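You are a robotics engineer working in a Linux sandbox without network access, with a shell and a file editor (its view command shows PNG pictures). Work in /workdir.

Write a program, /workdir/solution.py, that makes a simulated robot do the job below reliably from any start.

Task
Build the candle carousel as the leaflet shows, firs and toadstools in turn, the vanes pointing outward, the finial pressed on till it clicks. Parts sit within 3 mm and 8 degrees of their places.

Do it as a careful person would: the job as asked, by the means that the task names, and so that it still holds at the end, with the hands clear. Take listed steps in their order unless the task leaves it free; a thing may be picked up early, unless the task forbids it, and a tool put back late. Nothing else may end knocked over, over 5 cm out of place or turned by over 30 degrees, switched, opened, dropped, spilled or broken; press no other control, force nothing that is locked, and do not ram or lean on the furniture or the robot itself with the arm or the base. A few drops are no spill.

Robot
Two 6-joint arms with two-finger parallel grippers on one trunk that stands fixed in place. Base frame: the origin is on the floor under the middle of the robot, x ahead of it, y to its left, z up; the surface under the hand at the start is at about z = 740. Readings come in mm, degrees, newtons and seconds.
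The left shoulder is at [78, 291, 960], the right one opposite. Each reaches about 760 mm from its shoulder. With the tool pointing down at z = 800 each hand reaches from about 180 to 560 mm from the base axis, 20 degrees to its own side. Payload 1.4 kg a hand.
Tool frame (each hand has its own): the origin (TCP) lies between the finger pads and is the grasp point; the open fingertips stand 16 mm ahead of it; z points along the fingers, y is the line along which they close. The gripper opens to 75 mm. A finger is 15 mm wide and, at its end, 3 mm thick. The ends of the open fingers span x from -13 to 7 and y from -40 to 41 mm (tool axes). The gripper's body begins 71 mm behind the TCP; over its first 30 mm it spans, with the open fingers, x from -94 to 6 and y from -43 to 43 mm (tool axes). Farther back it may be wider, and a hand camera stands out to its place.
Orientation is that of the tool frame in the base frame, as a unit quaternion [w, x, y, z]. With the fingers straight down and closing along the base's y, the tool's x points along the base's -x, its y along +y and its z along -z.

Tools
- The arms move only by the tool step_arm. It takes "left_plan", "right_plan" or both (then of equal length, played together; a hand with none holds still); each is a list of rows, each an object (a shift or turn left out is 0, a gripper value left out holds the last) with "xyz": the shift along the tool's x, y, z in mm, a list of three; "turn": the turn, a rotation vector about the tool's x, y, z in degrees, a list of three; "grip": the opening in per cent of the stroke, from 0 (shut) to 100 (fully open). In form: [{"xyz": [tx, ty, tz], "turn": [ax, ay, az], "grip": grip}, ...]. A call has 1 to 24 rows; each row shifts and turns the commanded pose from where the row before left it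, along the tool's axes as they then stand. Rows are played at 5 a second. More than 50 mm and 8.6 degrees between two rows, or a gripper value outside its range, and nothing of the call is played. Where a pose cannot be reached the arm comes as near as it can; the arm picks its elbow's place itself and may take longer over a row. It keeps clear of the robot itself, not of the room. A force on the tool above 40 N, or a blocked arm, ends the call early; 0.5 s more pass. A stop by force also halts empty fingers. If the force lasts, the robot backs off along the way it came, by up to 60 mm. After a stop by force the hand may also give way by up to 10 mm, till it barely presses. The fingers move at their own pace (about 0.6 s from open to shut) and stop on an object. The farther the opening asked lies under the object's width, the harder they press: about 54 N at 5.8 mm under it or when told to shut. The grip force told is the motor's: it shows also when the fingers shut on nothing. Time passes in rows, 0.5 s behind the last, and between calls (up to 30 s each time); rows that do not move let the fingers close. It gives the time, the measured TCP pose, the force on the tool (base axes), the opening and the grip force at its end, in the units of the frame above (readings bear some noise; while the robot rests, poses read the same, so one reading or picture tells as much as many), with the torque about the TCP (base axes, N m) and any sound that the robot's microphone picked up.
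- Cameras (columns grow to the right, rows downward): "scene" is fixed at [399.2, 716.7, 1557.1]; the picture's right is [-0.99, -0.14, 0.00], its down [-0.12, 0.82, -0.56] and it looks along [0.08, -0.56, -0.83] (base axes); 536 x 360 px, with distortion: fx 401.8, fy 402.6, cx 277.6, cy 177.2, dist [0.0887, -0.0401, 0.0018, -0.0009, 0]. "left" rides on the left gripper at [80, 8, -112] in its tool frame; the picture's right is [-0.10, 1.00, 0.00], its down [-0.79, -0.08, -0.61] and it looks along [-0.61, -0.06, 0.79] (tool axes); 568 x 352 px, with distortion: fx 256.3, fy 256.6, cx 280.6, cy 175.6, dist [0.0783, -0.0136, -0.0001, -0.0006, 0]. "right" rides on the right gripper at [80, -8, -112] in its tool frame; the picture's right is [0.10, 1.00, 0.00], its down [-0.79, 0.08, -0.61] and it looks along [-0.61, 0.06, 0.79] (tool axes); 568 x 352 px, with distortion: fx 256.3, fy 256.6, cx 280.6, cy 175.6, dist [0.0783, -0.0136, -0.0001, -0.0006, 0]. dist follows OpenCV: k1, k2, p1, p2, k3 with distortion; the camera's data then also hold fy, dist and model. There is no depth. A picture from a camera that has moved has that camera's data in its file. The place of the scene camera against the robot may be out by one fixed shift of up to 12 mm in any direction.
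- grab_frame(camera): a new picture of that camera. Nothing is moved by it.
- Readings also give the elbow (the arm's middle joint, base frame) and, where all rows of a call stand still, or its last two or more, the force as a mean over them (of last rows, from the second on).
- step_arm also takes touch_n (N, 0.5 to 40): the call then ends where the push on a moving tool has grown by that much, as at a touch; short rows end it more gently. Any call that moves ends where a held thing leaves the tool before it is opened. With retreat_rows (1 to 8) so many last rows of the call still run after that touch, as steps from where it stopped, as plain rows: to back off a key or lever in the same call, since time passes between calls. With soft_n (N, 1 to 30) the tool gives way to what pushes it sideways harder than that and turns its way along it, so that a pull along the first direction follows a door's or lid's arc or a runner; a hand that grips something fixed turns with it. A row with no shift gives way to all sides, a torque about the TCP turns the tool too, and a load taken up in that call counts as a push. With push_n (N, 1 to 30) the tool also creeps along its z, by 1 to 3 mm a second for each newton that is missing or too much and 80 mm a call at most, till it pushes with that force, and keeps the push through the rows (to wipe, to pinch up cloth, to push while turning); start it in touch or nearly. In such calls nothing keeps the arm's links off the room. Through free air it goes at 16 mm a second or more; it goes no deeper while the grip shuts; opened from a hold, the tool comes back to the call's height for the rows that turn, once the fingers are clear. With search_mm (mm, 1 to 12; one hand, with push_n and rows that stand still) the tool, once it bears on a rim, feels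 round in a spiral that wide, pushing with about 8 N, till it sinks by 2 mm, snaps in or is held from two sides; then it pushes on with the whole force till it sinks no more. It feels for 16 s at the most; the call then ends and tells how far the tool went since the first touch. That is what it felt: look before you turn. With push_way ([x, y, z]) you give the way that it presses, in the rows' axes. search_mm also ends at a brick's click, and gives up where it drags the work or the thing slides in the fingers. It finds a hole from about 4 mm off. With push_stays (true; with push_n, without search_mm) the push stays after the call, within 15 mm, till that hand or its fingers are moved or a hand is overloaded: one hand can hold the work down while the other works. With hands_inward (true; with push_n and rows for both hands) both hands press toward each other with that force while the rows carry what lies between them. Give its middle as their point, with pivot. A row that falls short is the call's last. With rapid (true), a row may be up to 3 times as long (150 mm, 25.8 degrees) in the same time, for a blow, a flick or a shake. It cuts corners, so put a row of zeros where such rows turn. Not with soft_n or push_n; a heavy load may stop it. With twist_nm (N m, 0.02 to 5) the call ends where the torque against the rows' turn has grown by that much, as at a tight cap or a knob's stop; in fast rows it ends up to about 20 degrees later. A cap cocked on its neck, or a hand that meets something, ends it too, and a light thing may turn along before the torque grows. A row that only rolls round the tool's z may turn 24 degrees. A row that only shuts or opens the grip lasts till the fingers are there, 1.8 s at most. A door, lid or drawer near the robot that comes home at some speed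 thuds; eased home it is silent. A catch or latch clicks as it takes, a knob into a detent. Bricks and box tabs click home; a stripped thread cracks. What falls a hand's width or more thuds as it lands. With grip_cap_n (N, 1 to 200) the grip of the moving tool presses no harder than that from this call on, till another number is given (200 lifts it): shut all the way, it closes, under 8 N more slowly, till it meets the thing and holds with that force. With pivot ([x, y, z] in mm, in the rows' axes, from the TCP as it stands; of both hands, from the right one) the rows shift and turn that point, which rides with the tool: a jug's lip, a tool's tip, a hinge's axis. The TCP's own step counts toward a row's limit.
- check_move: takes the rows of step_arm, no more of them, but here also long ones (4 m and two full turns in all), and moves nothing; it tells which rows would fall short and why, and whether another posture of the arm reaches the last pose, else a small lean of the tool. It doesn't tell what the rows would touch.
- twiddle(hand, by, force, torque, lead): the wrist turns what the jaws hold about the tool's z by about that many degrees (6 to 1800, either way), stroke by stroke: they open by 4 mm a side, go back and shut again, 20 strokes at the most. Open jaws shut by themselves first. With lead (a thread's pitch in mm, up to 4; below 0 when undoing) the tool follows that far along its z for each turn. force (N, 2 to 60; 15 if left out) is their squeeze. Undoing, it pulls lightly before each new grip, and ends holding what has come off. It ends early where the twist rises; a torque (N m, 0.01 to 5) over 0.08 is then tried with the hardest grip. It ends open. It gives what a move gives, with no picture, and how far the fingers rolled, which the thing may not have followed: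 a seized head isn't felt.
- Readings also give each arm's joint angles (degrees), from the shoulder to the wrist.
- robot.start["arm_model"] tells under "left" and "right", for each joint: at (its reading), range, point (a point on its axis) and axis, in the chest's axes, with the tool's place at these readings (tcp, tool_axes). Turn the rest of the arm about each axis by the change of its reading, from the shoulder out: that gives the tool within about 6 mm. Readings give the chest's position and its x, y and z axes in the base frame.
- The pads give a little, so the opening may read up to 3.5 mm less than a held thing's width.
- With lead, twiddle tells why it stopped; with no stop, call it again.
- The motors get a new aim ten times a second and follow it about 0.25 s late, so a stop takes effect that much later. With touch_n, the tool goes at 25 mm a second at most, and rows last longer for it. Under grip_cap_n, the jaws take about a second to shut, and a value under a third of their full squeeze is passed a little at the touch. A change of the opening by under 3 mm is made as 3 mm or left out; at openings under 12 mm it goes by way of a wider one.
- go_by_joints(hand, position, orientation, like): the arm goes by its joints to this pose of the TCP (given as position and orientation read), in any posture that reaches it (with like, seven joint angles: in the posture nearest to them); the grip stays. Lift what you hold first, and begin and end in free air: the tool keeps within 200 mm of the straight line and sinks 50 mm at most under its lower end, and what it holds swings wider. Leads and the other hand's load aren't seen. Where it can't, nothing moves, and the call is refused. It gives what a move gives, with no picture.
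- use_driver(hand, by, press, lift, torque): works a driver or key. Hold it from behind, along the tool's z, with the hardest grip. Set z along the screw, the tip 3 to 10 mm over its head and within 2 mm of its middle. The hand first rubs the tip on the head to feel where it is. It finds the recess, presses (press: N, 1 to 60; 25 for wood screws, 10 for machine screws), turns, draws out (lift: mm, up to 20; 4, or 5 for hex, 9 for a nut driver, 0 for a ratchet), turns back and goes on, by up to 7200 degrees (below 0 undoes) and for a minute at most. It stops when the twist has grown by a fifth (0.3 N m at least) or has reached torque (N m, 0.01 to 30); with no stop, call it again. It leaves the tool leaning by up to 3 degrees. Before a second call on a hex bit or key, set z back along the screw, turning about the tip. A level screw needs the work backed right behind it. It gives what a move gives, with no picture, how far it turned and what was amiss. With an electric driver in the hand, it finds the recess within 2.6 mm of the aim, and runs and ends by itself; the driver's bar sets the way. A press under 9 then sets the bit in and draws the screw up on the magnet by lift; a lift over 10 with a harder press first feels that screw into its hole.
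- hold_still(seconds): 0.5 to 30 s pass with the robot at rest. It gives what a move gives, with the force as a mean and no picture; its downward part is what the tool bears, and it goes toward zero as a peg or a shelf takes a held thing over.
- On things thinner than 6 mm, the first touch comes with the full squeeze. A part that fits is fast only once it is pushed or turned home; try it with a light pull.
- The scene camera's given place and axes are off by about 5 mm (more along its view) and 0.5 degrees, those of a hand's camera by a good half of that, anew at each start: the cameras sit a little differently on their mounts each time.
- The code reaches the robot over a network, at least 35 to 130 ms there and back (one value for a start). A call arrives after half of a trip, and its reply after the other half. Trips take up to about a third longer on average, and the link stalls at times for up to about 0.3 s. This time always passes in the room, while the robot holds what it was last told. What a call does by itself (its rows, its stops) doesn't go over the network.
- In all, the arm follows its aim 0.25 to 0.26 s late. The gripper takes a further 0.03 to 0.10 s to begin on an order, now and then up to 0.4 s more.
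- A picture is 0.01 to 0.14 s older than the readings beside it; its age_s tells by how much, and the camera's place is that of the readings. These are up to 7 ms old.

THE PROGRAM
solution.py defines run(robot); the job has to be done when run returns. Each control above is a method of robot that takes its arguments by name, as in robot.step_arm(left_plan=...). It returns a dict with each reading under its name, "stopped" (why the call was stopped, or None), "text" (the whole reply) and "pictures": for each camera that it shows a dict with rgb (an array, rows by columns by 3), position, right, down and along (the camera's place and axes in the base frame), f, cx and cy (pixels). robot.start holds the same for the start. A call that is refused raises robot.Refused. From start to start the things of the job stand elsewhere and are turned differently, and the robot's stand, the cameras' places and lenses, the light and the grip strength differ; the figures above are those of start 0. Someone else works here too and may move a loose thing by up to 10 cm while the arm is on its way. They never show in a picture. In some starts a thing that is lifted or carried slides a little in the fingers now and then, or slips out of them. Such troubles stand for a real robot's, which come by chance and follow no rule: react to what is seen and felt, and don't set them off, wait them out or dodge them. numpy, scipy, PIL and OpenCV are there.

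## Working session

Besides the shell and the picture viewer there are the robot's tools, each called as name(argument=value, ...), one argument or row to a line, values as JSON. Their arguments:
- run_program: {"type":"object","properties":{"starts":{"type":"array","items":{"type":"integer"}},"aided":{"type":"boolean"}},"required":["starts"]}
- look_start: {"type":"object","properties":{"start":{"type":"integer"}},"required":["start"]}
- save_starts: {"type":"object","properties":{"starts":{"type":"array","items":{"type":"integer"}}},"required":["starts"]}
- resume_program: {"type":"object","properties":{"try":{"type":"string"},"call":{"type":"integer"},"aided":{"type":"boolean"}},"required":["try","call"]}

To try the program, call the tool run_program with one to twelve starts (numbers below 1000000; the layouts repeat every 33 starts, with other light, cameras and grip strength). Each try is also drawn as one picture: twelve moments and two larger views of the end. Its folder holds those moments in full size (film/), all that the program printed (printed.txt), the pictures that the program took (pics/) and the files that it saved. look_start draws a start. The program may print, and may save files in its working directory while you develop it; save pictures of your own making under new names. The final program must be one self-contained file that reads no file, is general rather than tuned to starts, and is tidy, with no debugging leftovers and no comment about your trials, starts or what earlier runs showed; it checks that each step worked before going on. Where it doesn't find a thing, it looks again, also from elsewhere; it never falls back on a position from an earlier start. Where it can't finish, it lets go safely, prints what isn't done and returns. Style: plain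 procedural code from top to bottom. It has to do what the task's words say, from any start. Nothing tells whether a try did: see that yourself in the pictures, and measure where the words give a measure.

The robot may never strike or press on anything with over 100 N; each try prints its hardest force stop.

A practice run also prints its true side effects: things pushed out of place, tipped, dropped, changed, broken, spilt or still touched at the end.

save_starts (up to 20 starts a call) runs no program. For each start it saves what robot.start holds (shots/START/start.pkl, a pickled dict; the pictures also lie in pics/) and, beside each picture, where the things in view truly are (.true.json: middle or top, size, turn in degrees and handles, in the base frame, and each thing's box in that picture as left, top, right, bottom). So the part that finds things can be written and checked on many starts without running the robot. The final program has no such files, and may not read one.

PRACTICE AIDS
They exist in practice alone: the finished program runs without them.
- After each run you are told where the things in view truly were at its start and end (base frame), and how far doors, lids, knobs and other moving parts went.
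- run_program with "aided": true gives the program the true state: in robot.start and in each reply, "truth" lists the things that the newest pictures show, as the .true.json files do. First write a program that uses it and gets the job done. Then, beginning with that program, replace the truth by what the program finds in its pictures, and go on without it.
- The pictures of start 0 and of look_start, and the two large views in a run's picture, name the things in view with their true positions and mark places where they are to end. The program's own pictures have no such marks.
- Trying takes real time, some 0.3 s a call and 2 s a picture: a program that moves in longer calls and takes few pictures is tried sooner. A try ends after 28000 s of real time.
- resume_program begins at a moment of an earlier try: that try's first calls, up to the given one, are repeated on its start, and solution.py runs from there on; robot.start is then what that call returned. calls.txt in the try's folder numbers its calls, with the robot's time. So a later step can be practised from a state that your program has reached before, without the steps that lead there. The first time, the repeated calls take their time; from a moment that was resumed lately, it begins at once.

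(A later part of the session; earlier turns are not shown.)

View /workdir/v/a.png

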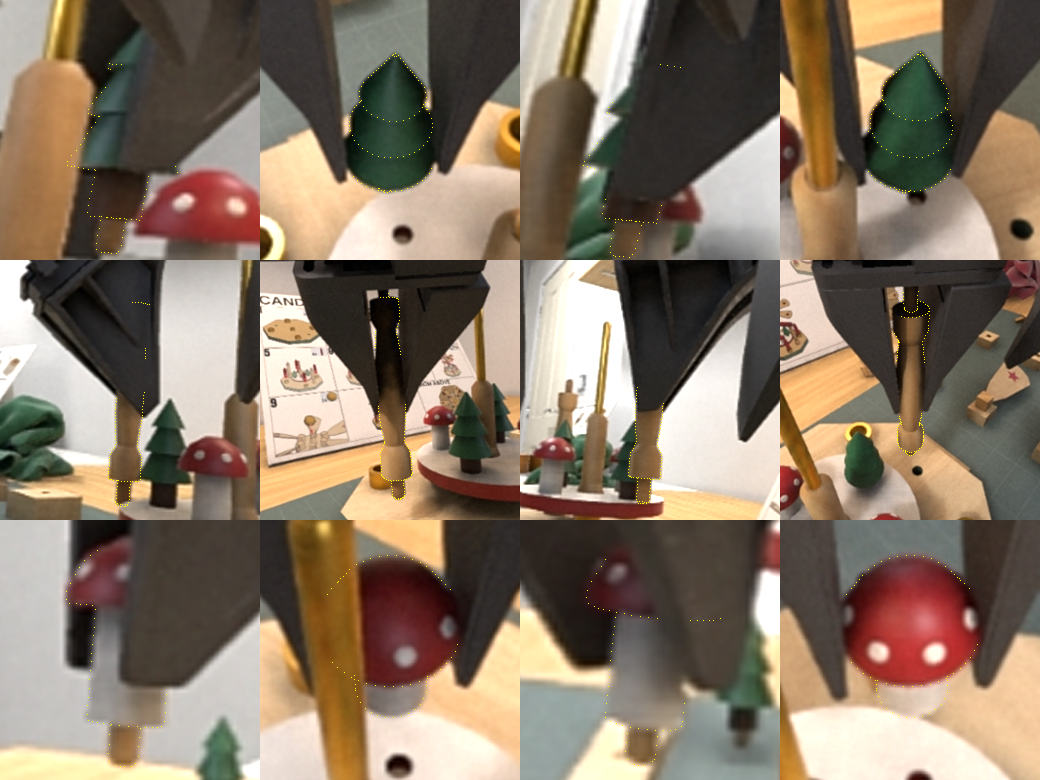

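```bash
cd /workdir; wc -l src/*.py; cat src/a_base.py src/b_models.py
```

```text
   233 src/a_base.py
   119 src/b_models.py
   184 src/c_vision.py
   107 src/d_arm.py
   240 src/e_move.py
   217 src/f_look.py
   351 src/g_find.py
   211 src/h_plan.py
   207 src/i_track.py
   294 src/j_steps.py
   111 src/k_run.py
  2274 total
"""Builds the candle carousel with two arms and their hand cameras.

All poses are 4 x 4 matrices in the kit's frame: its origin is on the mat under the middle of the carousel's base,
x points away from the robot and z up. Lengths are in mm and angles in degrees.
"""
import cv2
import numpy as np
from scipy.spatial import ConvexHull, cKDTree
from scipy.spatial.transform import Rotation

X, Y, UP = np.eye(3)
RANDOM = np.random.default_rng(0)


class Bag:
    """A plain record of named values."""

    def __init__(self, **values):
        vars(self).update(values)


class Setback(Exception):
    """A step that didn't work. The job goes on from the state that it left."""


# ---------------------------------------------------------------- poses

def norm(v):
    return np.linalg.norm(v, axis=-1)


def unit(v):
    v = np.asarray(v, float)
    return v / np.maximum(norm(v), 1e-12)[..., None]


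def angle(a, b):
    return np.degrees(np.arccos(np.clip((unit(a) * unit(b)).sum(-1), -1, 1)))


def frame(shift=(0, 0, 0), R=np.eye(3)):
    T = np.zeros(np.broadcast_shapes(np.shape(shift)[:-1], np.shape(R)[:-2]) + (4, 4))
    T[..., :3, :3], T[..., :3, 3], T[..., 3, 3] = R, shift, 1
    return T


def turn(vector):
    """The pure rotation about a rotation vector."""
    vector = np.array(vector, float)
    R = Rotation.from_rotvec(vector.reshape(-1, 3), degrees=True).as_matrix()
    return frame(R=R.reshape(vector.shape + (3,)))


def tilt(a, b):
    """The least rotation that takes one direction to another."""
    return turn(unit(np.cross(a, b)) * angle(a, b)[..., None])


def spin(degrees, axis=UP):
    return turn(np.multiply.outer(degrees, axis))


def turn_vector(T):
    return Rotation.from_matrix(T[..., :3, :3].reshape(-1, 3, 3)).as_rotvec(degrees=True).reshape(T.shape[:-2] + (3,))


def inv(T):
    R = np.swapaxes(T[..., :3, :3], -1, -2)
    return frame(-(R @ T[..., :3, 3:])[..., 0], R)


def apply(T, points):
    points = np.asarray(points, float)
    if points.ndim == 1:
        return T[..., :3, :3] @ points + T[..., :3, 3]
    return points @ np.swapaxes(T[..., :3, :3], -1, -2) + T[..., None, :3, 3]


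def nudged(T, step, pivot=(0, 0, 0)):
    """The pose shifted and turned by a six-vector in the outer axes, about one of its own points."""
    centre = apply(T, pivot)
    return frame(centre + step[..., :3]) @ turn(step[..., 3:]) @ frame(-centre) @ T


def offset(T, goal, pivot=(0, 0, 0)):
    """The six-vector that nudges a pose onto a goal."""
    return np.concatenate([apply(goal, pivot) - apply(T, pivot), turn_vector(goal @ inv(T))], -1)


def grid(*values):
    """All combinations of the values, one array for each."""
    return [a.ravel() for a in np.meshgrid(*values, indexing='ij')]


# ---------------------------------------------------------------- shapes
# A shape has convex solids, for hiding and collisions, and samples of its edges, for matching with pictures.
# An edge sample is a row: point, tangent, the normals of the faces to its left and right, their materials,
# whether it shows from the front too, and its length.

WOOD, MAT, RED, GREEN, WHITE, GOLD, DARK, ANY, PALE, BRIGHT = range(10)


def ring(radius, count, z=0, phase=0):
    a = np.radians(phase) + np.arange(count) * 2 * np.pi / count
    return np.c_[radius * np.cos(a), radius * np.sin(a), np.full(count, float(z))]


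def rectangle(length, width):
    return np.array([(-length, -width), (length, -width), (length, width), (-length, width)]) / 2


def pieces_along(length, step):
    return max(1, int(round(length / step)))


def edge(a, b, normals, materials, shows, step):
    count = pieces_along(norm(b - a), step)
    rest = np.r_[unit(b - a), np.ravel(normals), materials, shows, norm(b - a) / count]
    return np.c_[a + np.outer((np.arange(count) + 0.5) / count, b - a), np.tile(rest, (count, 1))]


def piece(edges=(), solids=()):
    return Bag(edges=np.concatenate([np.zeros((0, 16)), *edges]), solids=list(solids))


def lathe(profile, materials, step=1.5):
    """A turned body. The profile runs upward as (radius, height); materials has one entry for each band."""
    profile = np.array([(0, profile[0][1]), *profile, (0, profile[-1][1])], float)
    materials = np.broadcast_to(materials, len(profile) - 1)
    along = unit(np.diff(profile, axis=0))
    edges, solids = [], []

    def normals(band, count, phase=0):
        return ring(along[band, 1], count, -along[band, 0], phase)

    for k, ((r0, z0), (r1, z1)) in enumerate(zip(profile, profile[1:])):
        if k and r0:
            count = max(16, pieces_along(2 * np.pi * r0, step))
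            shows = along[k] @ along[k - 1] < 0.75 or materials[k] != materials[k - 1]
            rest = np.tile([materials[k], materials[k - 1], shows, 2 * np.pi * r0 / count], (count, 1))
            edges.append(np.c_[ring(r0, count, z0), ring(1, count, 0, 90), normals(k, count), normals(k - 1, count), rest])
        if z1 > z0:
            length = np.hypot(r1 - r0, z1 - z0)
            count = pieces_along(length, step)
            rest = np.c_[ring(along[k, 0], 40, along[k, 1]), normals(k, 40, -4.5), normals(k, 40, 4.5),
                         np.tile([materials[k], materials[k], 0, length / count], (40, 1))]
            for share in (np.arange(count) + 0.5) / count:
                edges.append(np.c_[ring(r0 + share * (r1 - r0), 40, z0 + share * (z1 - z0)), rest])
            sides = 12 if max(r0, r1) < 20 else 24
            solids.append(np.r_[ring(r0, sides, z0), ring(r1, sides, z1)])
    return piece(edges, solids)


def prism(outline, z0, z1, top=WOOD, side=WOOD, step=2.0):
    """An upright prism over a convex outline that runs anticlockwise."""
    low, high = (np.c_[np.asarray(outline)[:, :2], np.full(len(outline), z)] for z in (z0, z1))
    out = np.cross(unit(low - np.roll(low, 1, 0)), UP)
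    edges = []
    for k in range(len(low)):
        edges += [edge(high[k - 1], high[k], (UP, out[k]), (top, side), 1, step),
                  edge(low[k - 1], low[k], (out[k], -UP), (side, top), 1, step),
                  edge(low[k - 1], high[k - 1], (out[k - 1], out[k]), (side, side), out[k - 1] @ out[k] < 0.6, step)]
    return piece(edges, [np.r_[low, high]])


def loft(sections, material, step=1.5):
    """A body through convex cross-sections that run anticlockwise as seen from the last one."""
    here = np.array(sections, float)
    ahead = np.roll(here, -1, 1)
    sides = unit(np.cross(ahead[1:] - here[:-1], here[1:] - ahead[:-1]))
    end = np.broadcast_to(unit(np.cross(here[0, 1] - here[0, 0], here[0, 2] - here[0, 1])), sides[:1].shape)
    faces = np.concatenate([-end, sides, end])
    edges = []
    for i, k in np.ndindex(here.shape[:2]):
        edges.append(edge(here[i, k], ahead[i, k], (faces[i + 1, k], faces[i, k]), (material, material), 0, step))
        if i:
            edges.append(edge(here[i - 1, k], here[i, k], (faces[i, k - 1], faces[i, k]), (material, material), 0, step))
    return piece(edges, [np.r_[a, b] for a, b in zip(here, here[1:])])


def patch(outline, z, inside, outside, facing=1):
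    """A hole or a print in a level face that looks up (1) or down (-1)."""
    corners = np.c_[np.asarray(outline)[::facing, :2], np.full(len(outline), z)]
    return piece([edge(corners[k - 1], corners[k], [facing * UP] * 2, (inside, outside), 1, 1.2)
                  for k in range(len(corners))])


def hole(diameter, z, outside=WOOD, facing=1):
    return patch(ring(diameter / 2 / np.cos(np.pi / 16), 16), z, DARK, outside, facing)


def placed(body, T):
    edges = body.edges.copy()
    edges[:, :3] = apply(T, edges[:, :3])
    edges[:, 3:12] = (edges[:, 3:12].reshape(-1, 3, 3) @ T[:3, :3].T).reshape(-1, 9)
    return Bag(edges=edges, solids=[apply(T, solid) for solid in body.solids])


def at(x, y, z=0):
    return frame((x, y, z))


def block(xs, ys, zs):
    return np.transpose(grid(xs, ys, zs)).astype(float)


def skin(solids, step=2.5):
    """Points about so far apart on the surface of solids."""
    faces = np.concatenate([solid[ConvexHull(solid).simplices] for solid in solids])
    area = norm(np.cross(faces[:, 1] - faces[:, 0], faces[:, 2] - faces[:, 0])) / 2
    faces = np.repeat(faces, np.ceil(4 * area / step ** 2).astype(int), axis=0)
    points = np.r_[np.concatenate(solids), np.einsum('nk,nkj->nj', RANDOM.dirichlet([1, 1, 1], len(faces)), faces)]
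    return points[np.unique(np.round(points / step), axis=0, return_index=True)[1]]


def shape(*pieces, flat=()):
    """Joins pieces into one shape; those under flat add their edges only."""
    solids = [solid for p in pieces for solid in p.solids]
    hulls = [np.unique(ConvexHull(solid).equations.round(4), axis=0) for solid in solids]
    most = max(map(len, hulls))
    middles = np.array([(solid.min(0) + solid.max(0)) / 2 for solid in solids])
    corners = np.concatenate(solids)
    centre = (corners.min(0) + corners.max(0)) / 2
    return Bag(edges=np.concatenate([p.edges for p in (*pieces, *flat)]), solids=solids, skin=skin(solids),
               planes=np.array([hull[np.arange(most) % len(hull)] for hull in hulls]), middles=middles,
               radii=np.array([norm(solid - middle).max() for solid, middle in zip(solids, middles)]),
               corners=corners[ConvexHull(corners).vertices], middle=centre, radius=norm(corners - centre).max())


def gap_to(body, points):
    """About how far the nearest of the points is outside a shape."""
    points = points[norm(points - body.middle) < body.radius + 10]
    return (body.planes[..., :3] @ points.T + body.planes[..., 3:]).max(1).min(initial=10)


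# ---------------------------------------------------------------- the kit, its parts and the grippers

TABLE_Z = -9.0
MAT_X, MAT_Y = (-213.3, 115.6), (-399.6, 399.6)
BASE_TOP = 17.7
CUPS = ring(76.15, 4, 0, 45)
PILLAR_HOLES = [at(0, -68), at(0, 68)]
FIGURE_RACK = [at(-63.3, y) for y in (184, 238, 292, 346)]
VANE_BLOCKS = [at(x, y) for x in (-63.3, 2.7, 68.7) for y in (-165.2, -285.2)]
CANDLE_RACK = [at(-163.3, y) for y in (-75, -25, 25, 75)]
PILLAR_RACK = [at(36.7, y, 1) for y in (297, 353)]
SPINDLE_BLOCK = at(36.7, 200)


def kit_shape():
    cup = [lathe([(10.35, BASE_TOP), (10.35, 29.7)], GOLD), hole(13.9, 29.7, GOLD)]
    vane_block = [prism(rectangle(20, 20), 0, 14), patch(rectangle(6.1, 6.1), 14, DARK, WOOD)]
    return shape(
        prism(ring(95.3 / np.cos(np.pi / 8), 8, 0, 22.5), 0, BASE_TOP, WOOD, ANY),
        lathe([(7.8, BASE_TOP), (7.8, 29.6)], GOLD), hole(5.4, 29.6, GOLD),
        *[placed(p, frame(place)) for p in cup for place in CUPS],
        *[placed(hole(7.6, BASE_TOP), T) for T in PILLAR_HOLES],
        *[placed(prism(rectangle(10, 50), 0, 5), spin(a) @ at(101, 0)) for a in (0, 90, 180, 270)],
        placed(prism(rectangle(24.2, 210), 0, 10), at(-63.3, 265)), *[placed(hole(6.1, 10), T) for T in FIGURE_RACK],
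        placed(prism(rectangle(40, 40), 0, 20), SPINDLE_BLOCK), placed(hole(6.3, 20), SPINDLE_BLOCK),
        placed(prism(rectangle(28, 200), 0, 10), at(-163.3, 0)), placed(lathe([(2.5, 0), (2.5, 12)], WOOD), at(-153.3, -190)),
        placed(prism(rectangle(26.2, 90), 0, 14), at(36.7, 325)),
        *[placed(p, T) for p in vane_block for T in VANE_BLOCKS],
        flat=[prism(block(MAT_X, MAT_Y, 0)[[0, 2, 3, 1]], TABLE_Z, 0, MAT, ANY, step=4)])


def turntable_shape():
    profile = [(1.3, 0), (2.87, 2), (2.87, 26), (48, 26), (48, 33.8), (8.8, 33.8), (6.9, 40),
               (6.9, 80.2), (4.4, 85), (2.87, 85), (2.87, 148), (1.3, 150)]
    return shape(lathe(profile, [GOLD] * 3 + [RED, RED, WHITE] + [WOOD] * 4 + [GOLD] * 3),
                 *[placed(hole(5.6, 33.8, WHITE), frame(place)) for place in ring(33, 4)])


def fir_shape():
    profile = [(2, 0), (2.66, 1), (2.66, 7.5), (5.8, 7.5), (5.8, 18.1), (12.2, 18.1), (6.9, 30.2), (10.2, 30.2),
               (5, 41.2), (7.7, 41.2), (0.4, 54.4)]
    return shape(lathe(profile, [ANY] * 5 + [GREEN] * 7))


def toadstool_shape():
    profile = [(2, 0), (2.66, 1), (2.66, 7.4), (7, 7.4), (6.9, 27.5), (12.4, 27.5), (12.4, 30.2), (11.4, 32),
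               (9.3, 36), (5.3, 38.8), (0.5, 40)]
    return shape(lathe(profile, [ANY] * 3 + [WHITE] * 2 + [RED] * 7))


def pillar_shape():
    return shape(lathe([(2.5, 0), (3.4, 1), (3.4, 13), (8.5, 13), (8.5, 24.6), (5.6, 31), (7.3, 45), (7.55, 60),
                        (7.3, 77), (5.5, 92), (7.95, 98.2), (7.95, 107.7), (2.88, 107.7), (2.88, 118.8),
                        (2.2, 119.8)], WOOD))


def candle_shape():
    return shape(lathe([(5.9, 0), (6.9, 1.5), (6.9, 56), (1.1, 64)], RED))


def beam_shape():
    half = np.array([(78, -9), (81, -6), (81, 6), (78, 9)])
    holes = [placed(hole(diameter, z, RED, facing), at(x, 0))
             for x, diameter in ((-68, 6.25), (0, 7.2), (68, 6.25)) for z, facing in ((9, 1), (0, -1))]
    return shape(prism(np.r_[half, -half], 0, 9, RED, RED), *holes)


def hub_shape():
    profile = [(7, 0), (7, 12), (37, 12), (37, 24), (7, 24), (5, 40), (2.6, 40), (2.6, 47), (1.9, 48)]
    socket = patch(rectangle(6.16, 6.16), 24, DARK, WOOD)
    return shape(lathe(profile, [WOOD, WOOD, RED, RED] + [WOOD] * 6),
                 *[placed(socket, spin(a) @ at(28, 0)) for a in range(0, 360, 60)])


BLADE = at(0, 0, 20.15) @ spin(25.2, X)


def vane_shape():
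    half = np.array([(5.8, -4.4), (24.1, -11.1), (66, -18), (73.1, -11)])
    blade = prism(np.r_[half, [(75, 0)], half[::-1] * (1, -1)], -0.95, 0.95, WOOD, ANY)
    star = ring(8, 10, 0, 90) * np.tile([1, 0.47], 5)[:, None] + 56 * X
    peg = loft([np.c_[rectangle(side, side), [z] * 4] for side, z in ((3.9, 2), (5.9, 3.3), (5.9, 13.4))], WOOD, 1)
    prints = [patch(star, 0.95 * facing, RED, WOOD, facing) for facing in (1, -1)]
    return shape(peg, prism(rectangle(11.5, 11.5), 13.4, 27, step=1), *[placed(p, BLADE) for p in (blade, *prints)])


BALL = 10.7


def finial_shape():
    a = np.radians(np.arange(-76, 85, 10))
    return shape(lathe(np.c_[11 * np.cos(a), BALL + 11 * np.sin(a)], GOLD), hole(5.2, 0, GOLD, -1))


def finger_shape(side):
    """One finger in the tool's frame with the gripper shut."""
    sections = [[(far, side * inner, z), (7.8, side * inner, z), (7.8, side * outer, z),
                 (far, side * (inner + 2.5), z)][::side]
                for z, far, inner, outer in ((-55.5, -78.8, 1.9, 24.3), (-36, -51.3, 2.7, 16.5),
                                             (-12.9, -29.4, 0.7, 6.8), (13.6, -4.6, -0.45, 2.15))]
    return shape(loft(sections, DARK), piece(solids=[block((-97, 8), (0, side * 28), (-72, -55))]))


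def palm_shape():
    """The gripper's body, the wrist and the camera on its stalk, in the tool's frame."""
    wrist = np.r_[ring(36, 8, -200), ring(36, 8, -100)] - 44 * X
    return shape(piece(solids=[block((-97, 8), (-52, 52), (-101, -65)), wrist, block((-20, 80), (-16, 16), (-136, -116)),
                               block((72, 104), (-24, 24), (-138, -106))]))


KIT = kit_shape()
SHAPES = dict(turntable=turntable_shape(), fir=fir_shape(), toadstool=toadstool_shape(), pillar=pillar_shape(),
              candle=candle_shape(), beam=beam_shape(), hub=hub_shape(), vane=vane_shape(), finial=finial_shape())
COUNTS = dict(turntable=1, fir=2, toadstool=2, pillar=2, candle=4, beam=1, hub=1, vane=6, finial=1)
FINGERS = {side: finger_shape(side) for side in (-1, 1)}
PALM = palm_shape()
STAND = shape(piece(solids=[block((-90, 163), (-420, 420), (800, 858))]))
```

```bash
cd /workdir; cat src/c_vision.py
```

```text
# ---------------------------------------------------------------- matching shapes with pictures
# A node is a pose relative to its parent (or to the kit), with or without a shape.

def node(T, parent=None, shape=None, **more):
    return Bag(T=np.array(T, float), parent=parent, shape=shape, **more)


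def world(n):
    return n.T if n.parent is None else world(n.parent) @ n.T


def set_world(n, T):
    n.T = T if n.parent is None else inv(world(n.parent)) @ T


def lineage(n):
    return [] if n is None else [id(n)] + lineage(n.parent)


def project(view, points):
    """Pixels of points that are given in the camera's frame."""
    xy = np.clip(points[..., :2] / np.maximum(points[..., 2:], 1), -1.6, 1.6)
    x, y = xy[..., 0], xy[..., 1]
    k1, k2, p1, p2 = view.distortion[:4]
    r = np.minimum(x * x + y * y, 2.6)
    gain = 1 + k1 * r + k2 * r * r
    return np.stack([x * gain + 2 * p1 * x * y + p2 * (r + 2 * x * x),
                     y * gain + p1 * (r + 2 * y * y) + 2 * p2 * x * y], -1) * view.focal + view.centre


def pixels(view, points):
    return project(view, apply(inv(world(view.camera)), points))


def in_picture(view, uv, margin=4):
    return ((uv > margin) & (uv < view.size - 1 - margin)).all(-1)


def rays(view, uv):
    matrix = np.r_[np.c_[np.diag(view.focal), view.centre], [UP]]
    xy = cv2.undistortPoints(np.array(uv, float).reshape(-1, 1, 2), matrix, view.distortion)[:, 0]
    return unit(np.c_[xy, np.ones(len(xy))]) @ world(view.camera)[:3, :3].T


def eye(view):
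    return world(view.camera)[:3, 3]


def sample(image, uv):
    return cv2.remap(image, uv.astype(np.float32), None, cv2.INTER_LINEAR, borderMode=cv2.BORDER_REPLICATE)


def hidden(origin, points, body, grow):
    """Which of the points a body, grown by so much, hides from the origin."""
    back = inv(world(body))
    origin = apply(back, origin)
    ways = apply(back, points) - origin
    lengths, ways = norm(ways), unit(ways)
    middles, radii = body.shape.middles - origin, body.shape.radii + grow
    along = ways @ middles.T
    ray, solid = np.nonzero(((middles ** 2).sum(1) - along ** 2 < radii ** 2) & (along - radii < lengths[:, None]))
    planes = body.shape.planes[solid]
    slope = np.einsum('nfj,nj->nf', planes[..., :3], ways[ray])
    meet = (grow - planes[..., :3] @ origin - planes[..., 3]) / np.where(abs(slope) < 1e-9, 1e-9, slope)
    enter, leave = np.where(slope < 0, meet, 0).max(1), np.where(slope < 0, 1e9, meet).min(1)
    result = np.zeros(len(points), bool)
    result[ray[(enter > 0) & (enter < leave) & (enter < lengths[ray] - 0.2 - 4 * max(grow, 0))]] = True
    return result


def in_sight(origin, points, bodies, own=None):
    seen = np.ones(len(points), bool)
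    ways = unit(points - origin)
    for body in bodies:
        middle = apply(world(body), body.shape.middle) - origin
        near = seen & (middle @ middle - (ways @ middle) ** 2 < (body.shape.radius + 3) ** 2)
        if near.any():
            seen[near] = ~hidden(origin, points[near], body, -0.15 if body is own else getattr(body, 'doubt', 0.3))
    return seen


def contour(view, body, scene, spacing=2.0):
    """The visible edge samples of a body in a view, about so many pixels apart."""
    edges = body.shape.edges
    to_camera = inv(world(view.camera)) @ world(body)
    to_eye = unit(inv(to_camera)[:3, 3] - edges[:, :3])
    left, right = (to_eye * edges[:, 6:9]).sum(1), (to_eye * edges[:, 9:12]).sum(1)
    index = np.nonzero(((left > 0) != (right > 0)) | ((edges[:, 14] > 0) & (left > 0.12) & (right > 0.12)))[0]
    points = apply(to_camera, edges[index, :3])
    uv = project(view, points)
    tangent = 5 * (project(view, points + 0.2 * edges[index, 3:6] @ to_camera[:3, :3].T) - uv)
    usable = (points[:, 2] > 15) & in_picture(view, uv)
    run = np.cumsum(np.minimum(norm(tangent) * edges[index, 15] * usable, spacing)) / spacing
    usable &= np.diff(np.floor(np.r_[0, run + 1e-6])) > 0
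    usable[usable] = in_sight(eye(view), apply(world(body), edges[index[usable], :3]), [*view.blockers, *scene], body)
    index, tangent = index[usable], unit(tangent[usable])
    return Bag(view=view, body=body, index=index, points=edges[index, :3], uv=uv[usable],
               normal=np.c_[-tangent[:, 1], tangent[:, 0]],
               left=np.where(left[index] > 0, edges[index, 12], ANY).astype(int),
               right=np.where(right[index] > 0, edges[index, 13], ANY).astype(int))


def nearby_edges(line, reach):
    """The likeliest picture edges across each sample of a contour: offsets in pixels, and scores from 0 to 1."""
    view, normal = line.view, line.normal[:, None]
    steps = np.arange(-reach - 2, reach + 2.01, 0.5)
    across = line.uv[:, None] + normal * steps[:, None]
    colours = sum(sample(view.image, across + k * normal[..., ::-1] * (1, -1)) for k in (-1, 0, 1)) / 3
    change = colours[:, 5:-3] - colours[:, 3:-5]
    grey = change.mean(2)
    slope = np.sqrt(grey ** 2 + 3 * ((change - grey[..., None]) ** 2).sum(2))
    before, here, after = slope[:, :-2], slope[:, 1:-1], slope[:, 2:]
    contrast = here / (0.06 * colours[:, 5:-5].mean(2) + 3)
    scores = np.where((here >= before) & (here > after), contrast ** 2 / (1 + contrast ** 2), 0)
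    if view.likeness is not None:
        for material, side in ((line.left, -1), (line.right, 1)):
            u, v = np.clip(np.round(across[:, 5:-5] + side * 1.8 * normal).astype(int), 0, view.size - 1).T
            scores = scores * (0.3 + 0.7 / 255 * view.likeness[material, v, u].T)
    offsets = steps[5:-5] + 0.25 * (before - after) / np.minimum(before - 2 * here + after, -1e-6)
    best = np.argsort(-scores, axis=1)[:, :4]
    return np.take_along_axis(offsets, best, 1), np.take_along_axis(scores, best, 1)


def spread(shift, tilt, T=np.eye(4)):
    """The covariance of a pose that is known within so many mm and degrees along the axes of T."""
    axes = np.kron(np.eye(2), T[:3, :3])
    return axes @ np.diag(np.r_[shift * np.ones(3), tilt * np.ones(3)] ** 2) @ axes.T


def loose(n, covariance, pivot=(0, 0, 0)):
    """Lets a fit move a node from where it is now."""
    return Bag(node=n, weight=np.linalg.inv(covariance), pivot=pivot, prior=n.T.copy())


def fit(pairs, unknowns, scene, widths=(4, 2, 1.2), noise=1.5):
    """Moves the loose nodes until the edges of the (view, body) pairs lie on those of the pictures.

    The widths say how many pixels off the edges may be in each round. Returns the contours, each with how well
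    its samples match, and the weight matrix of the result.
    """
    slots = {id(u.node): slice(6 * k, 6 * k + 6) for k, u in enumerate(unknowns)}
    size = 6 * len(unknowns)
    for width in widths:
        lines = [contour(view, body, scene, 2 if width < 2.5 else 3) for view, body in pairs]
        lines = [line for line in lines if len(line.uv) > 2]
        for line in lines:
            line.offsets, line.scores = nearby_edges(line, int(np.ceil(2 * width + 1)))
        for sigma in width * np.array([1, 1, 0.8, 0.65]):
            weight, pull = np.zeros((size, size)), np.zeros(size)
            pivots = {id(u.node): apply(world(u.node), u.pivot) for u in unknowns}
            for u in unknowns:
                slot = slots[id(u.node)]
                weight[slot, slot] = u.weight
                pull[slot] = u.weight @ offset(world(u.node), world(node(u.prior, u.node.parent)), u.pivot)
            for line in lines:
                camera, places = world(line.view.camera), apply(world(line.body), line.points)
                seen = apply(inv(camera), places)
                misses = line.offsets - ((project(line.view, seen) - line.uv) * line.normal).sum(1)[:, None]
                odds = line.scores * np.exp(-0.5 * (misses / sigma) ** 2)
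                line.match = odds.max(1)
                odds /= odds.sum(1, keepdims=True) + 0.15
                line.trust = odds.sum(1) / (noise * max(1, 0.7 * sigma)) ** 2
                line.miss = (odds * misses).sum(1) / (odds.sum(1) + 1e-9)
                gain = line.normal * line.view.focal / seen[:, 2:]
                line.way = np.c_[gain, -(gain * seen[:, :2]).sum(1) / seen[:, 2]] @ camera[:3, :3].T
                line.slopes = np.zeros((len(places), size))
                moving = lineage(line.body)
                for key in (set(moving) ^ set(lineage(line.view.camera))) & set(slots):
                    slope = np.c_[line.way, np.radians(np.cross(places - pivots[key], line.way))]
                    line.slopes[:, slots[key]] = slope if key in moving else -slope
                weight += line.slopes.T * line.trust @ line.slopes
                pull += line.slopes.T * line.trust @ line.miss
            step = np.linalg.solve(weight, pull) if size else pull
            for u in sorted(unknowns, key=lambda u: -len(lineage(u.node))):
                set_world(u.node, nudged(world(u.node), step[slots[id(u.node)]], u.pivot))
    return lines, weight


def agreement(lines, body=None):
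    """How well the contours (of one body) match their pictures, from 0 to 1, and how many samples say so."""
    match = np.concatenate([[]] + [line.match for line in lines if body is None or line.body is body])
    return match.sum() / max(len(match), 1), len(match)
```

```bash
cd /workdir; cat src/d_arm.py src/e_move.py
```

```text
# ---------------------------------------------------------------- the arms
# Joints are counted from the pose with the upper arm upright and the rest pointing straight ahead.

JOINT_LIMITS = np.array([(-115, 115), (-75, 110), (-60, 79), (-83, 83), (-72, 72), (-112, 112)])
UPPER_ARM, FOREARM, WRIST_LINK = 264.0, np.array([245.0, 0, 60]), 74.0
FLANGE = at(166.3, 0, -44) @ spin(90, Y)


def links(q):
    """The frames of the shoulder, the elbow, the forearm's end, the wrist and the tool on the arm's foot."""
    shoulder = spin(q[..., 0]) @ at(20, 0) @ spin(q[..., 1], Y)
    elbow = shoulder @ at(0, 0, UPPER_ARM) @ spin(q[..., 2], Y)
    end = elbow @ frame(FOREARM) @ spin(q[..., 3], Y)
    wrist = end @ at(WRIST_LINK, 0) @ spin(q[..., 4])
    return shoulder, elbow, end, wrist, wrist @ spin(q[..., 5], X) @ FLANGE


def solve_joints(tool):
    """The joint angles for poses of the tool on the arm's foot; NaN where the arm is too short."""
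    wrist = tool @ inv(FLANGE)
    x, y, z = np.moveaxis(wrist[..., :3, 3], -1, 0)
    heading = np.arctan2(y, x)
    R = spin(-np.degrees(heading)) @ wrist
    slope = np.arctan2(-R[..., 2, 0], R[..., 0, 0])
    out, up = np.hypot(x, y) - 20 - WRIST_LINK * np.cos(slope), z + WRIST_LINK * np.sin(slope)
    length = norm(FOREARM)
    with np.errstate(invalid='ignore'):
        bend = np.arccos((out ** 2 + up ** 2 - UPPER_ARM ** 2 - length ** 2) / (2 * UPPER_ARM * length))
    lean = np.arctan2(out, up) - np.arctan2(length * np.sin(bend), UPPER_ARM + length * np.cos(bend))
    elbow = bend - np.arctan2(FOREARM[0], FOREARM[2])
    return np.degrees(np.stack([heading, lean, elbow, slope - lean - elbow, np.arcsin(np.clip(R[..., 1, 0], -1, 1)),
                                np.arctan2(-R[..., 1, 2], R[..., 1, 1])], -1))


def joint_room(q):
    """How many degrees the tightest joint has left; below zero where the pose is out of reach."""
    return np.nan_to_num(np.minimum(q - JOINT_LIMITS[:, 0], JOINT_LIMITS[:, 1] - q).min(-1), nan=-99)


def read_pose(reply, name):
    w, x, y, z = reply[name + '_orientation']
    return frame(reply[name + '_position'], Rotation.from_quat([x, y, z, w]).as_matrix())


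def new_hand(start, name, side):
    """All that is known about one arm.

    q and aim are its read and its commanded joints; origin is its foot in the kit's frame; errors are the offsets
    of its joints and of that origin, learned from the sightings of the kit; fix is what the last sighting left over.
    """
    picture = start['pictures'][name]
    axes = Rotation.from_matrix(np.transpose([picture['right'], picture['down'], picture['along']])).as_matrix()
    foot = frame(np.add(start['chest position'], (60, 300 * side, 0)))
    q = solve_joints(inv(foot) @ read_pose(start, name))
    return Bag(name=name, side=side, foot=foot, q=q, aim=q.copy(), gap=start[name + '_finger_gap'], held=None,
               mount=inv(read_pose(start, name)) @ frame(picture['position'], axes), origin=at(-480, -70, -749) @ foot,
               errors=np.zeros(12), doubt=np.diag(ERROR_SPREAD ** 2), sightings=[], fix=np.eye(4),
               shunned=[], greys=[np.array([-0.015, 0.035, -0.02])])


# ---------------------------------------------------------------- where the hands truly are

ERROR_SPREAD = np.array([3, 3, 3, 3, 3, 3, 60, 60, 15, 0.4, 0.4, 5])
UNEXPLAINED = np.diag([1.0] * 3 + [0.22] * 3) ** 2


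def modelled_pose(hand, q, errors):
    return nudged(hand.origin, errors[..., 6:]) @ links(q + errors[..., :6])[-1]


def tool_pose(hand, q=None):
    return modelled_pose(hand, hand.q if q is None else q, hand.errors) @ hand.fix


def joints_for(hand, tool):
    return solve_joints(inv(nudged(hand.origin, hand.errors[6:])) @ tool @ inv(hand.fix)) - hand.errors[:6]


def error_slopes(hand, q):
    """The modelled poses for rows of joints, and how they change with each of the arm's errors."""
    poses = modelled_pose(hand, q[:, None], hand.errors + 0.01 * np.eye(13, 12, -1))
    return poses[:, 0], np.swapaxes(offset(poses[:, :1], poses[:, 1:]), 1, 2) / 0.01


def learn_errors(hand, tool, weight):
    """Adds a sighting of the tool's true pose and fits the arm's errors to all sightings."""
    hand.sightings.append((hand.q, tool, weight @ np.linalg.inv(np.eye(6) + UNEXPLAINED @ weight)))
    q, tools, weights = map(np.array, zip(*hand.sightings))
    for _ in range(3):
        poses, slopes = error_slopes(hand, q)
        misses = offset(poses, tools)
        trust = weights / (1 + np.einsum('ni,nij,nj->n', misses, weights, misses) / 200)[:, None, None]
        hand.doubt = np.linalg.inv(np.einsum('nia,nij,njb->ab', slopes, trust, slopes) + np.diag(ERROR_SPREAD ** -2.0))
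        hand.errors = hand.errors + hand.doubt @ (np.einsum('nia,nij,nj->a', slopes, trust, misses)
                                                  - hand.errors / ERROR_SPREAD ** 2)
    hand.fix = inv(modelled_pose(hand, hand.q, hand.errors)) @ tool


def other(job, hand):
    return next(h for h in job.hands if h is not hand)


def gripper_nodes(hand, tool, doubt):
    fingers = [node(at(0, side * hand.gap / 2), tool, FINGERS[side], doubt=doubt) for side in (-1, 1)]
    return [*fingers, node(np.eye(4), tool, PALM, doubt=doubt)]


# ---------------------------------------------------------------- keeping clear of things

def thinned(points, step):
    """Fewer of a gripper's points: so far apart near the fingertips, and wider with the distance from them."""
    level = np.round(np.log2(1 + norm(points) / 30))[:, None]
    return points[np.unique(np.c_[np.round(points / step / 2 ** level), level], axis=0, return_index=True)[1]]


GRIPPER = RANDOM.permutation([(*point, side) for side, body in ((-1, FINGERS[-1]), (1, FINGERS[1]), (0, PALM))
                              for point in thinned(body.skin, 2.5)])
ARM_RADIUS = 55
STAND_POINTS = skin([block((80, 166), (-430, 430), (800, 860))], 8)


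def leaflet_on(ends, back):
    """A search tree over the face of the leaflet, from the two ends of its foot and the way it leans."""
    along, up = grid(np.linspace(0, 1, 80), np.arange(0, 300, 6))
    return cKDTree(ends[0] + np.outer(along, ends[1] - ends[0]) + np.outer(up, UP + 0.33 * back))


def gripper_points(gap, stride=1):
    """Points on a gripper with one gap or several, and how much room each of them needs."""
    return GRIPPER[::stride, :3] + np.multiply.outer(gap, GRIPPER[::stride, 3:] / 2 * Y), 1.5 + norm(GRIPPER[::stride, :3]) / 16


def body_points(hand, q, gap, load=None, stride=1):
    """Points on a hand, its load and (the last eight) its arm for rows of joints, and the room that each needs."""
    points, needs = gripper_points(gap, stride)
    load = np.zeros((0, 3)) if load is None else load[::stride]
    _, elbow, end, wrist, tool = (nudged(hand.origin, hand.errors[6:]) @ link for link in links(q + hand.errors[:6]))
    forearm = elbow[:, None, :3, 3] + (end - elbow)[:, None, :3, 3] * np.linspace(0, 1, 7)[:, None]
    return (np.concatenate([apply(tool @ hand.fix, points), apply(tool @ hand.fix, load), forearm, wrist[:, None, :3, 3]], 1),
            np.r_[needs, [1.5] * len(load), [ARM_RADIUS] * 8])


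def floor_height(points):
    """The height of the mat, or of the table beside it."""
    x, y = points[..., 0], points[..., 1]
    return np.where((x > MAT_X[0] - 3) & (x < MAT_X[1] + 3) & (abs(y) < MAT_Y[1] + 3), 0, TABLE_Z)


def surroundings(job, hand, ignore=(), partner=True):
    """Search trees over what a hand must not touch, each with the extra room it needs."""
    things = [apply(world(part), part.shape.skin) for part in job.parts
              if part is not hand.held and part not in ignore]
    clouds = [(np.concatenate([KIT.skin[KIT.skin[:, 2] > 1], job.leaflet.data, apply(job.stand.T, STAND_POINTS), *things]), 0)]
    if partner:
        second = other(job, hand)
        points = body_points(second, second.q[None], second.gap)[0][0]
        clouds += [(points[:-8], 15), (points[-8:], ARM_RADIUS + 15)]
    return [Bag(tree=cKDTree(cloud, balanced_tree=False), extra=extra, low=cloud.min(0), high=cloud.max(0))
            for cloud, extra in clouds]


def room(around, points, needs, enough=10):
    """For each row of points the least room, up to enough, that they have beyond their needs."""
    spare = points[..., 2] - floor_height(points) - (needs - 2)
    for cloud in around:
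        reach = needs + cloud.extra + enough
        near = ((points > cloud.low - reach[:, None]) & (points < cloud.high + reach[:, None])).all(-1)
        for group in (near & (needs < 6), near & (needs >= 6) & (needs < 30), near & (needs >= 30)):
            if group.any():
                column = np.nonzero(group)[1]
                distance = cloud.tree.query(points[group], distance_upper_bound=reach[column].max())[0]
                spare[group] = np.minimum(spare[group], distance - needs[column] - cloud.extra)
    return np.minimum(spare.min(-1), enough)


def load_points(hand):
    return None if hand.held is None else apply(hand.held.T, hand.held.shape.skin[::3])


def between(a, b, step):
    """Rows of joints from a to b, about so many mm apart at the hand, that start and end gently."""
    poses = links(a + np.linspace(0, 1, 9)[:, None] * (b - a))[-1]
    steps = offset(poses[:-1], poses[1:])
    length = 8 * np.maximum(norm(steps[:, :3]), 5 * norm(steps[:, 3:])).max()
    share = np.linspace(0, 1, int(1.5 * length / step) + 2)[1:, None]
    return a + share ** 2 * (3 - 2 * share) * (b - a)


# ---------------------------------------------------------------- moving

def record(job, reply):
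    for hand in job.hands:
        hand.q = solve_joints(inv(hand.foot) @ read_pose(reply, hand.name))
        hand.gap, hand.force = reply[hand.name + '_finger_gap'], np.array(reply[hand.name + '_force'])
        hand.tool = node(tool_pose(hand))
        if hand.held is not None:
            hand.held.parent = hand.tool
    return reply


def forget(job, part):
    """Drops a part, and what it carries, from the known ones, and notes where to look for it."""
    for rider in riders(job, part):
        forget(job, rider)
    job.parts.remove(part)
    job.last_seen = apply(world(part), part.shape.middle)
    for hand in job.hands:
        hand.held = None if hand.held is part else hand.held


def riders(job, wheel):
    return [part for part in job.parts if part.parent is wheel]


def regain(job, hand):
    """Gives the arm a known aim again, just above where it stands, after a call that ended early."""
    aim = joints_for(hand, at(0, 0, 3) @ tool_pose(hand))
    hand.aim = np.clip(aim if joint_room(aim) > -4 else hand.q, *(JOINT_LIMITS + (1, -1)).T)
    pose = hand.foot @ links(hand.aim)[-1]
    try:
        record(job, job.robot.go_by_joints(hand=hand.name, position=pose[:3, 3].tolist(),
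                                           orientation=np.roll(Rotation.from_matrix(pose[:3, :3]).as_quat(), 1).tolist()))
    except job.robot.Refused:
        hand.aim = hand.q.copy()


def play(job, hand, path):
    """Commands rows of joints. Returns whether they were all played."""
    for first in range(0, len(path), 24):
        poses = links(np.array([hand.aim, *path[first:first + 24]]))[-1]
        steps = inv(poses[:-1]) @ poses[1:]
        plan = [dict(xyz=step[:3, 3].tolist(), turn=turn_vector(step).tolist()) for step in steps]
        reply = record(job, job.robot.step_arm(**{hand.name + '_plan': plan}))
        hand.aim = np.array(path[first + len(plan) - 1])
        job.clicked |= 'click' in reply['text']
        if reply['stopped'] or 'out of reach' in reply['text']:
            DEBUG('STOP', hand.name, reply['stopped'], odd(reply))  #DEV
            regain(job, hand)
            return False
    return True


def waysides(hand, q):
    """Rows of joints by which a hand may leave a pose, or come to it."""
    tool = tool_pose(hand, q)
    outward = unit(tool[:3, 3] * (1, 1, 0))
    poses = [at(0, 0, lift) @ tool for lift in (50, 100, 170)]
    poses += [at(0, 0, 20) @ tool @ at(0, 0, -60), frame(40 * outward + 60 * UP) @ tool, frame(50 * outward + 10 * UP) @ tool]
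    tucked = [q + share * (np.r_[q[0], REST[1:]] - q) for share in (0.4, 1)]
    return [q] + [way for way in [*joints_for(hand, np.array(poses)), *tucked] if joint_room(way) > -2]


def route(job, hand, goal, around=None):
    """Corners of a free way from where the hand is to the goal's joints, or None. A roomy way is preferred."""
    around = around or surroundings(job, hand)
    load = load_points(hand)

    def spare(q):
        return room(around, *body_points(hand, q, hand.gap, load), enough=15)

    def is_free(a, b, growth):
        path = between(a, b, 18)
        distances = norm(links(path)[-1][:, None, :3, 3] - links(ends)[-1][:, :3, 3])
        wanted = np.minimum(12, (least + growth * distances).min(1))
        return all((spare(path[k::4]) >= wanted[k::4] - 1).all() for k in range(min(4, len(path))))

    ends = np.array([hand.q, goal])
    least = spare(ends)
    ways = [[a, b] for a in waysides(hand, hand.q) for b in waysides(hand, goal)]
    ways += [[a, REST * (hand.side * share, 1, 1, 1, 1, 1), b] for a, b in ways for share in (-3, 1)]
    ways.sort(key=lambda way: norm(np.diff([hand.q, *way, goal], axis=0)).sum() + 5 * len(way))
    for growth in (0.2, 0.03):
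        known = {}
        for way in ways:
            legs = {a.tobytes() + b.tobytes(): (a, b) for a, b in zip([hand.q, *way], [*way, goal]) if norm(a - b) > 1e-6}
            if all(known.get(key, True) for key in legs) and all(
                    key in known or known.setdefault(key, is_free(*leg, growth)) for key, leg in legs.items()):
                return [b for a, b in legs.values()]
    return None


REST = np.array([8.0, -18, 12, 75, 0, 0])


def follow(job, hand, corners, step=36):
    path = [q for a, b in zip([hand.aim, *corners], corners) for q in between(a, b, step)]
    return play(job, hand, path)


def travel(job, hand, goal):
    """Goes to the goal's joints by a free way."""
    corners = route(job, hand, goal) if joint_room(goal) > -4 else None
    if corners is None or not follow(job, hand, corners):
        hand.shunned.append(np.nan_to_num(goal))
        raise Setback(f'the {hand.name} hand did not get to its goal')


def rest(job, hand):
    if norm(hand.aim - REST * (hand.side, 1, 1, 1, 1, 1)) > 1:
        travel(job, hand, REST * (hand.side, 1, 1, 1, 1, 1))


def set_grip(job, hand, gap):
    record(job, job.robot.step_arm(**{hand.name + '_plan': [dict(grip=float(np.clip(gap / 0.75, 0, 100)))]}))


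LAG = np.array([0.25, 0.5, 0.45, 0.35, 0.4, 0.3])
SHAKE = np.array([0.3, 0.7, -0.5, 0.5, -0.45, 0.35])


def line_to(hand, goal, rows, pivot=(0, 0, 0)):
    """Rows of joints that take the tool straight to a pose."""
    start = tool_pose(hand)
    return joints_for(hand, nudged(start, np.linspace(0, 1, rows + 1)[1:, None] * offset(start, goal, pivot), pivot))


def glide(job, hand, goal, step=8):
    """Moves straight to a pose, with each joint aimed ahead by what its friction makes it lag."""
    way = offset(tool_pose(hand), goal)
    path = line_to(hand, goal, int(max(norm(way[:3]), 4 * norm(way[3:])) / step) + 2)
    if joint_room(path).min() < -4:
        return False
    return play(job, hand, path + LAG * np.clip((path[-1] - hand.q) / 0.15, -1, 1))


def shaken(path, first, last):
    """A path with a fading tremble on it, which frees the joints from their friction."""
    return path + (np.linspace(first, last, len(path)) * (-1) ** np.arange(len(path)))[:, None] * SHAKE


def run_up(hand, goal, way, tremble):
    """Rows of joints that tremble a way off a pose and then come to it briskly, which ends alike each time."""
    line = joints_for(hand, frame(np.outer(np.linspace(1, 0, 4 if norm(way) < 15 else 7), way)) @ goal)
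    if joint_room(line).min() < -4:
        raise Setback(f'the {hand.name} hand cannot reach its goal')
    lead = LAG * np.clip((line[-1] - line[0]) / 0.15, -1, 1)
    return np.r_[line[:1], shaken(np.tile(line[0], (23 - len(line), 1)), tremble, 1), line[:1], line[1:] + lead]


def sink(job, hand, depth, rows, tremble=0):
    """Lowers the hand's aim, so that it pushes on where it can't follow."""
    path = hand.aim + np.linspace(0, 1, rows + 1)[1:, None] * (joints_for(hand, at(0, 0, -depth) @ tool_pose(hand)) - hand.q)
    ending = shaken(np.tile(path[-1], (8, 1)), tremble, 0) if tremble else path[:0]
    if joint_room(path[-1]) < -9 or not play(job, hand, np.r_[shaken(path, tremble, tremble), ending]):
        raise Setback(f'the {hand.name} hand was stopped on its way down')
```

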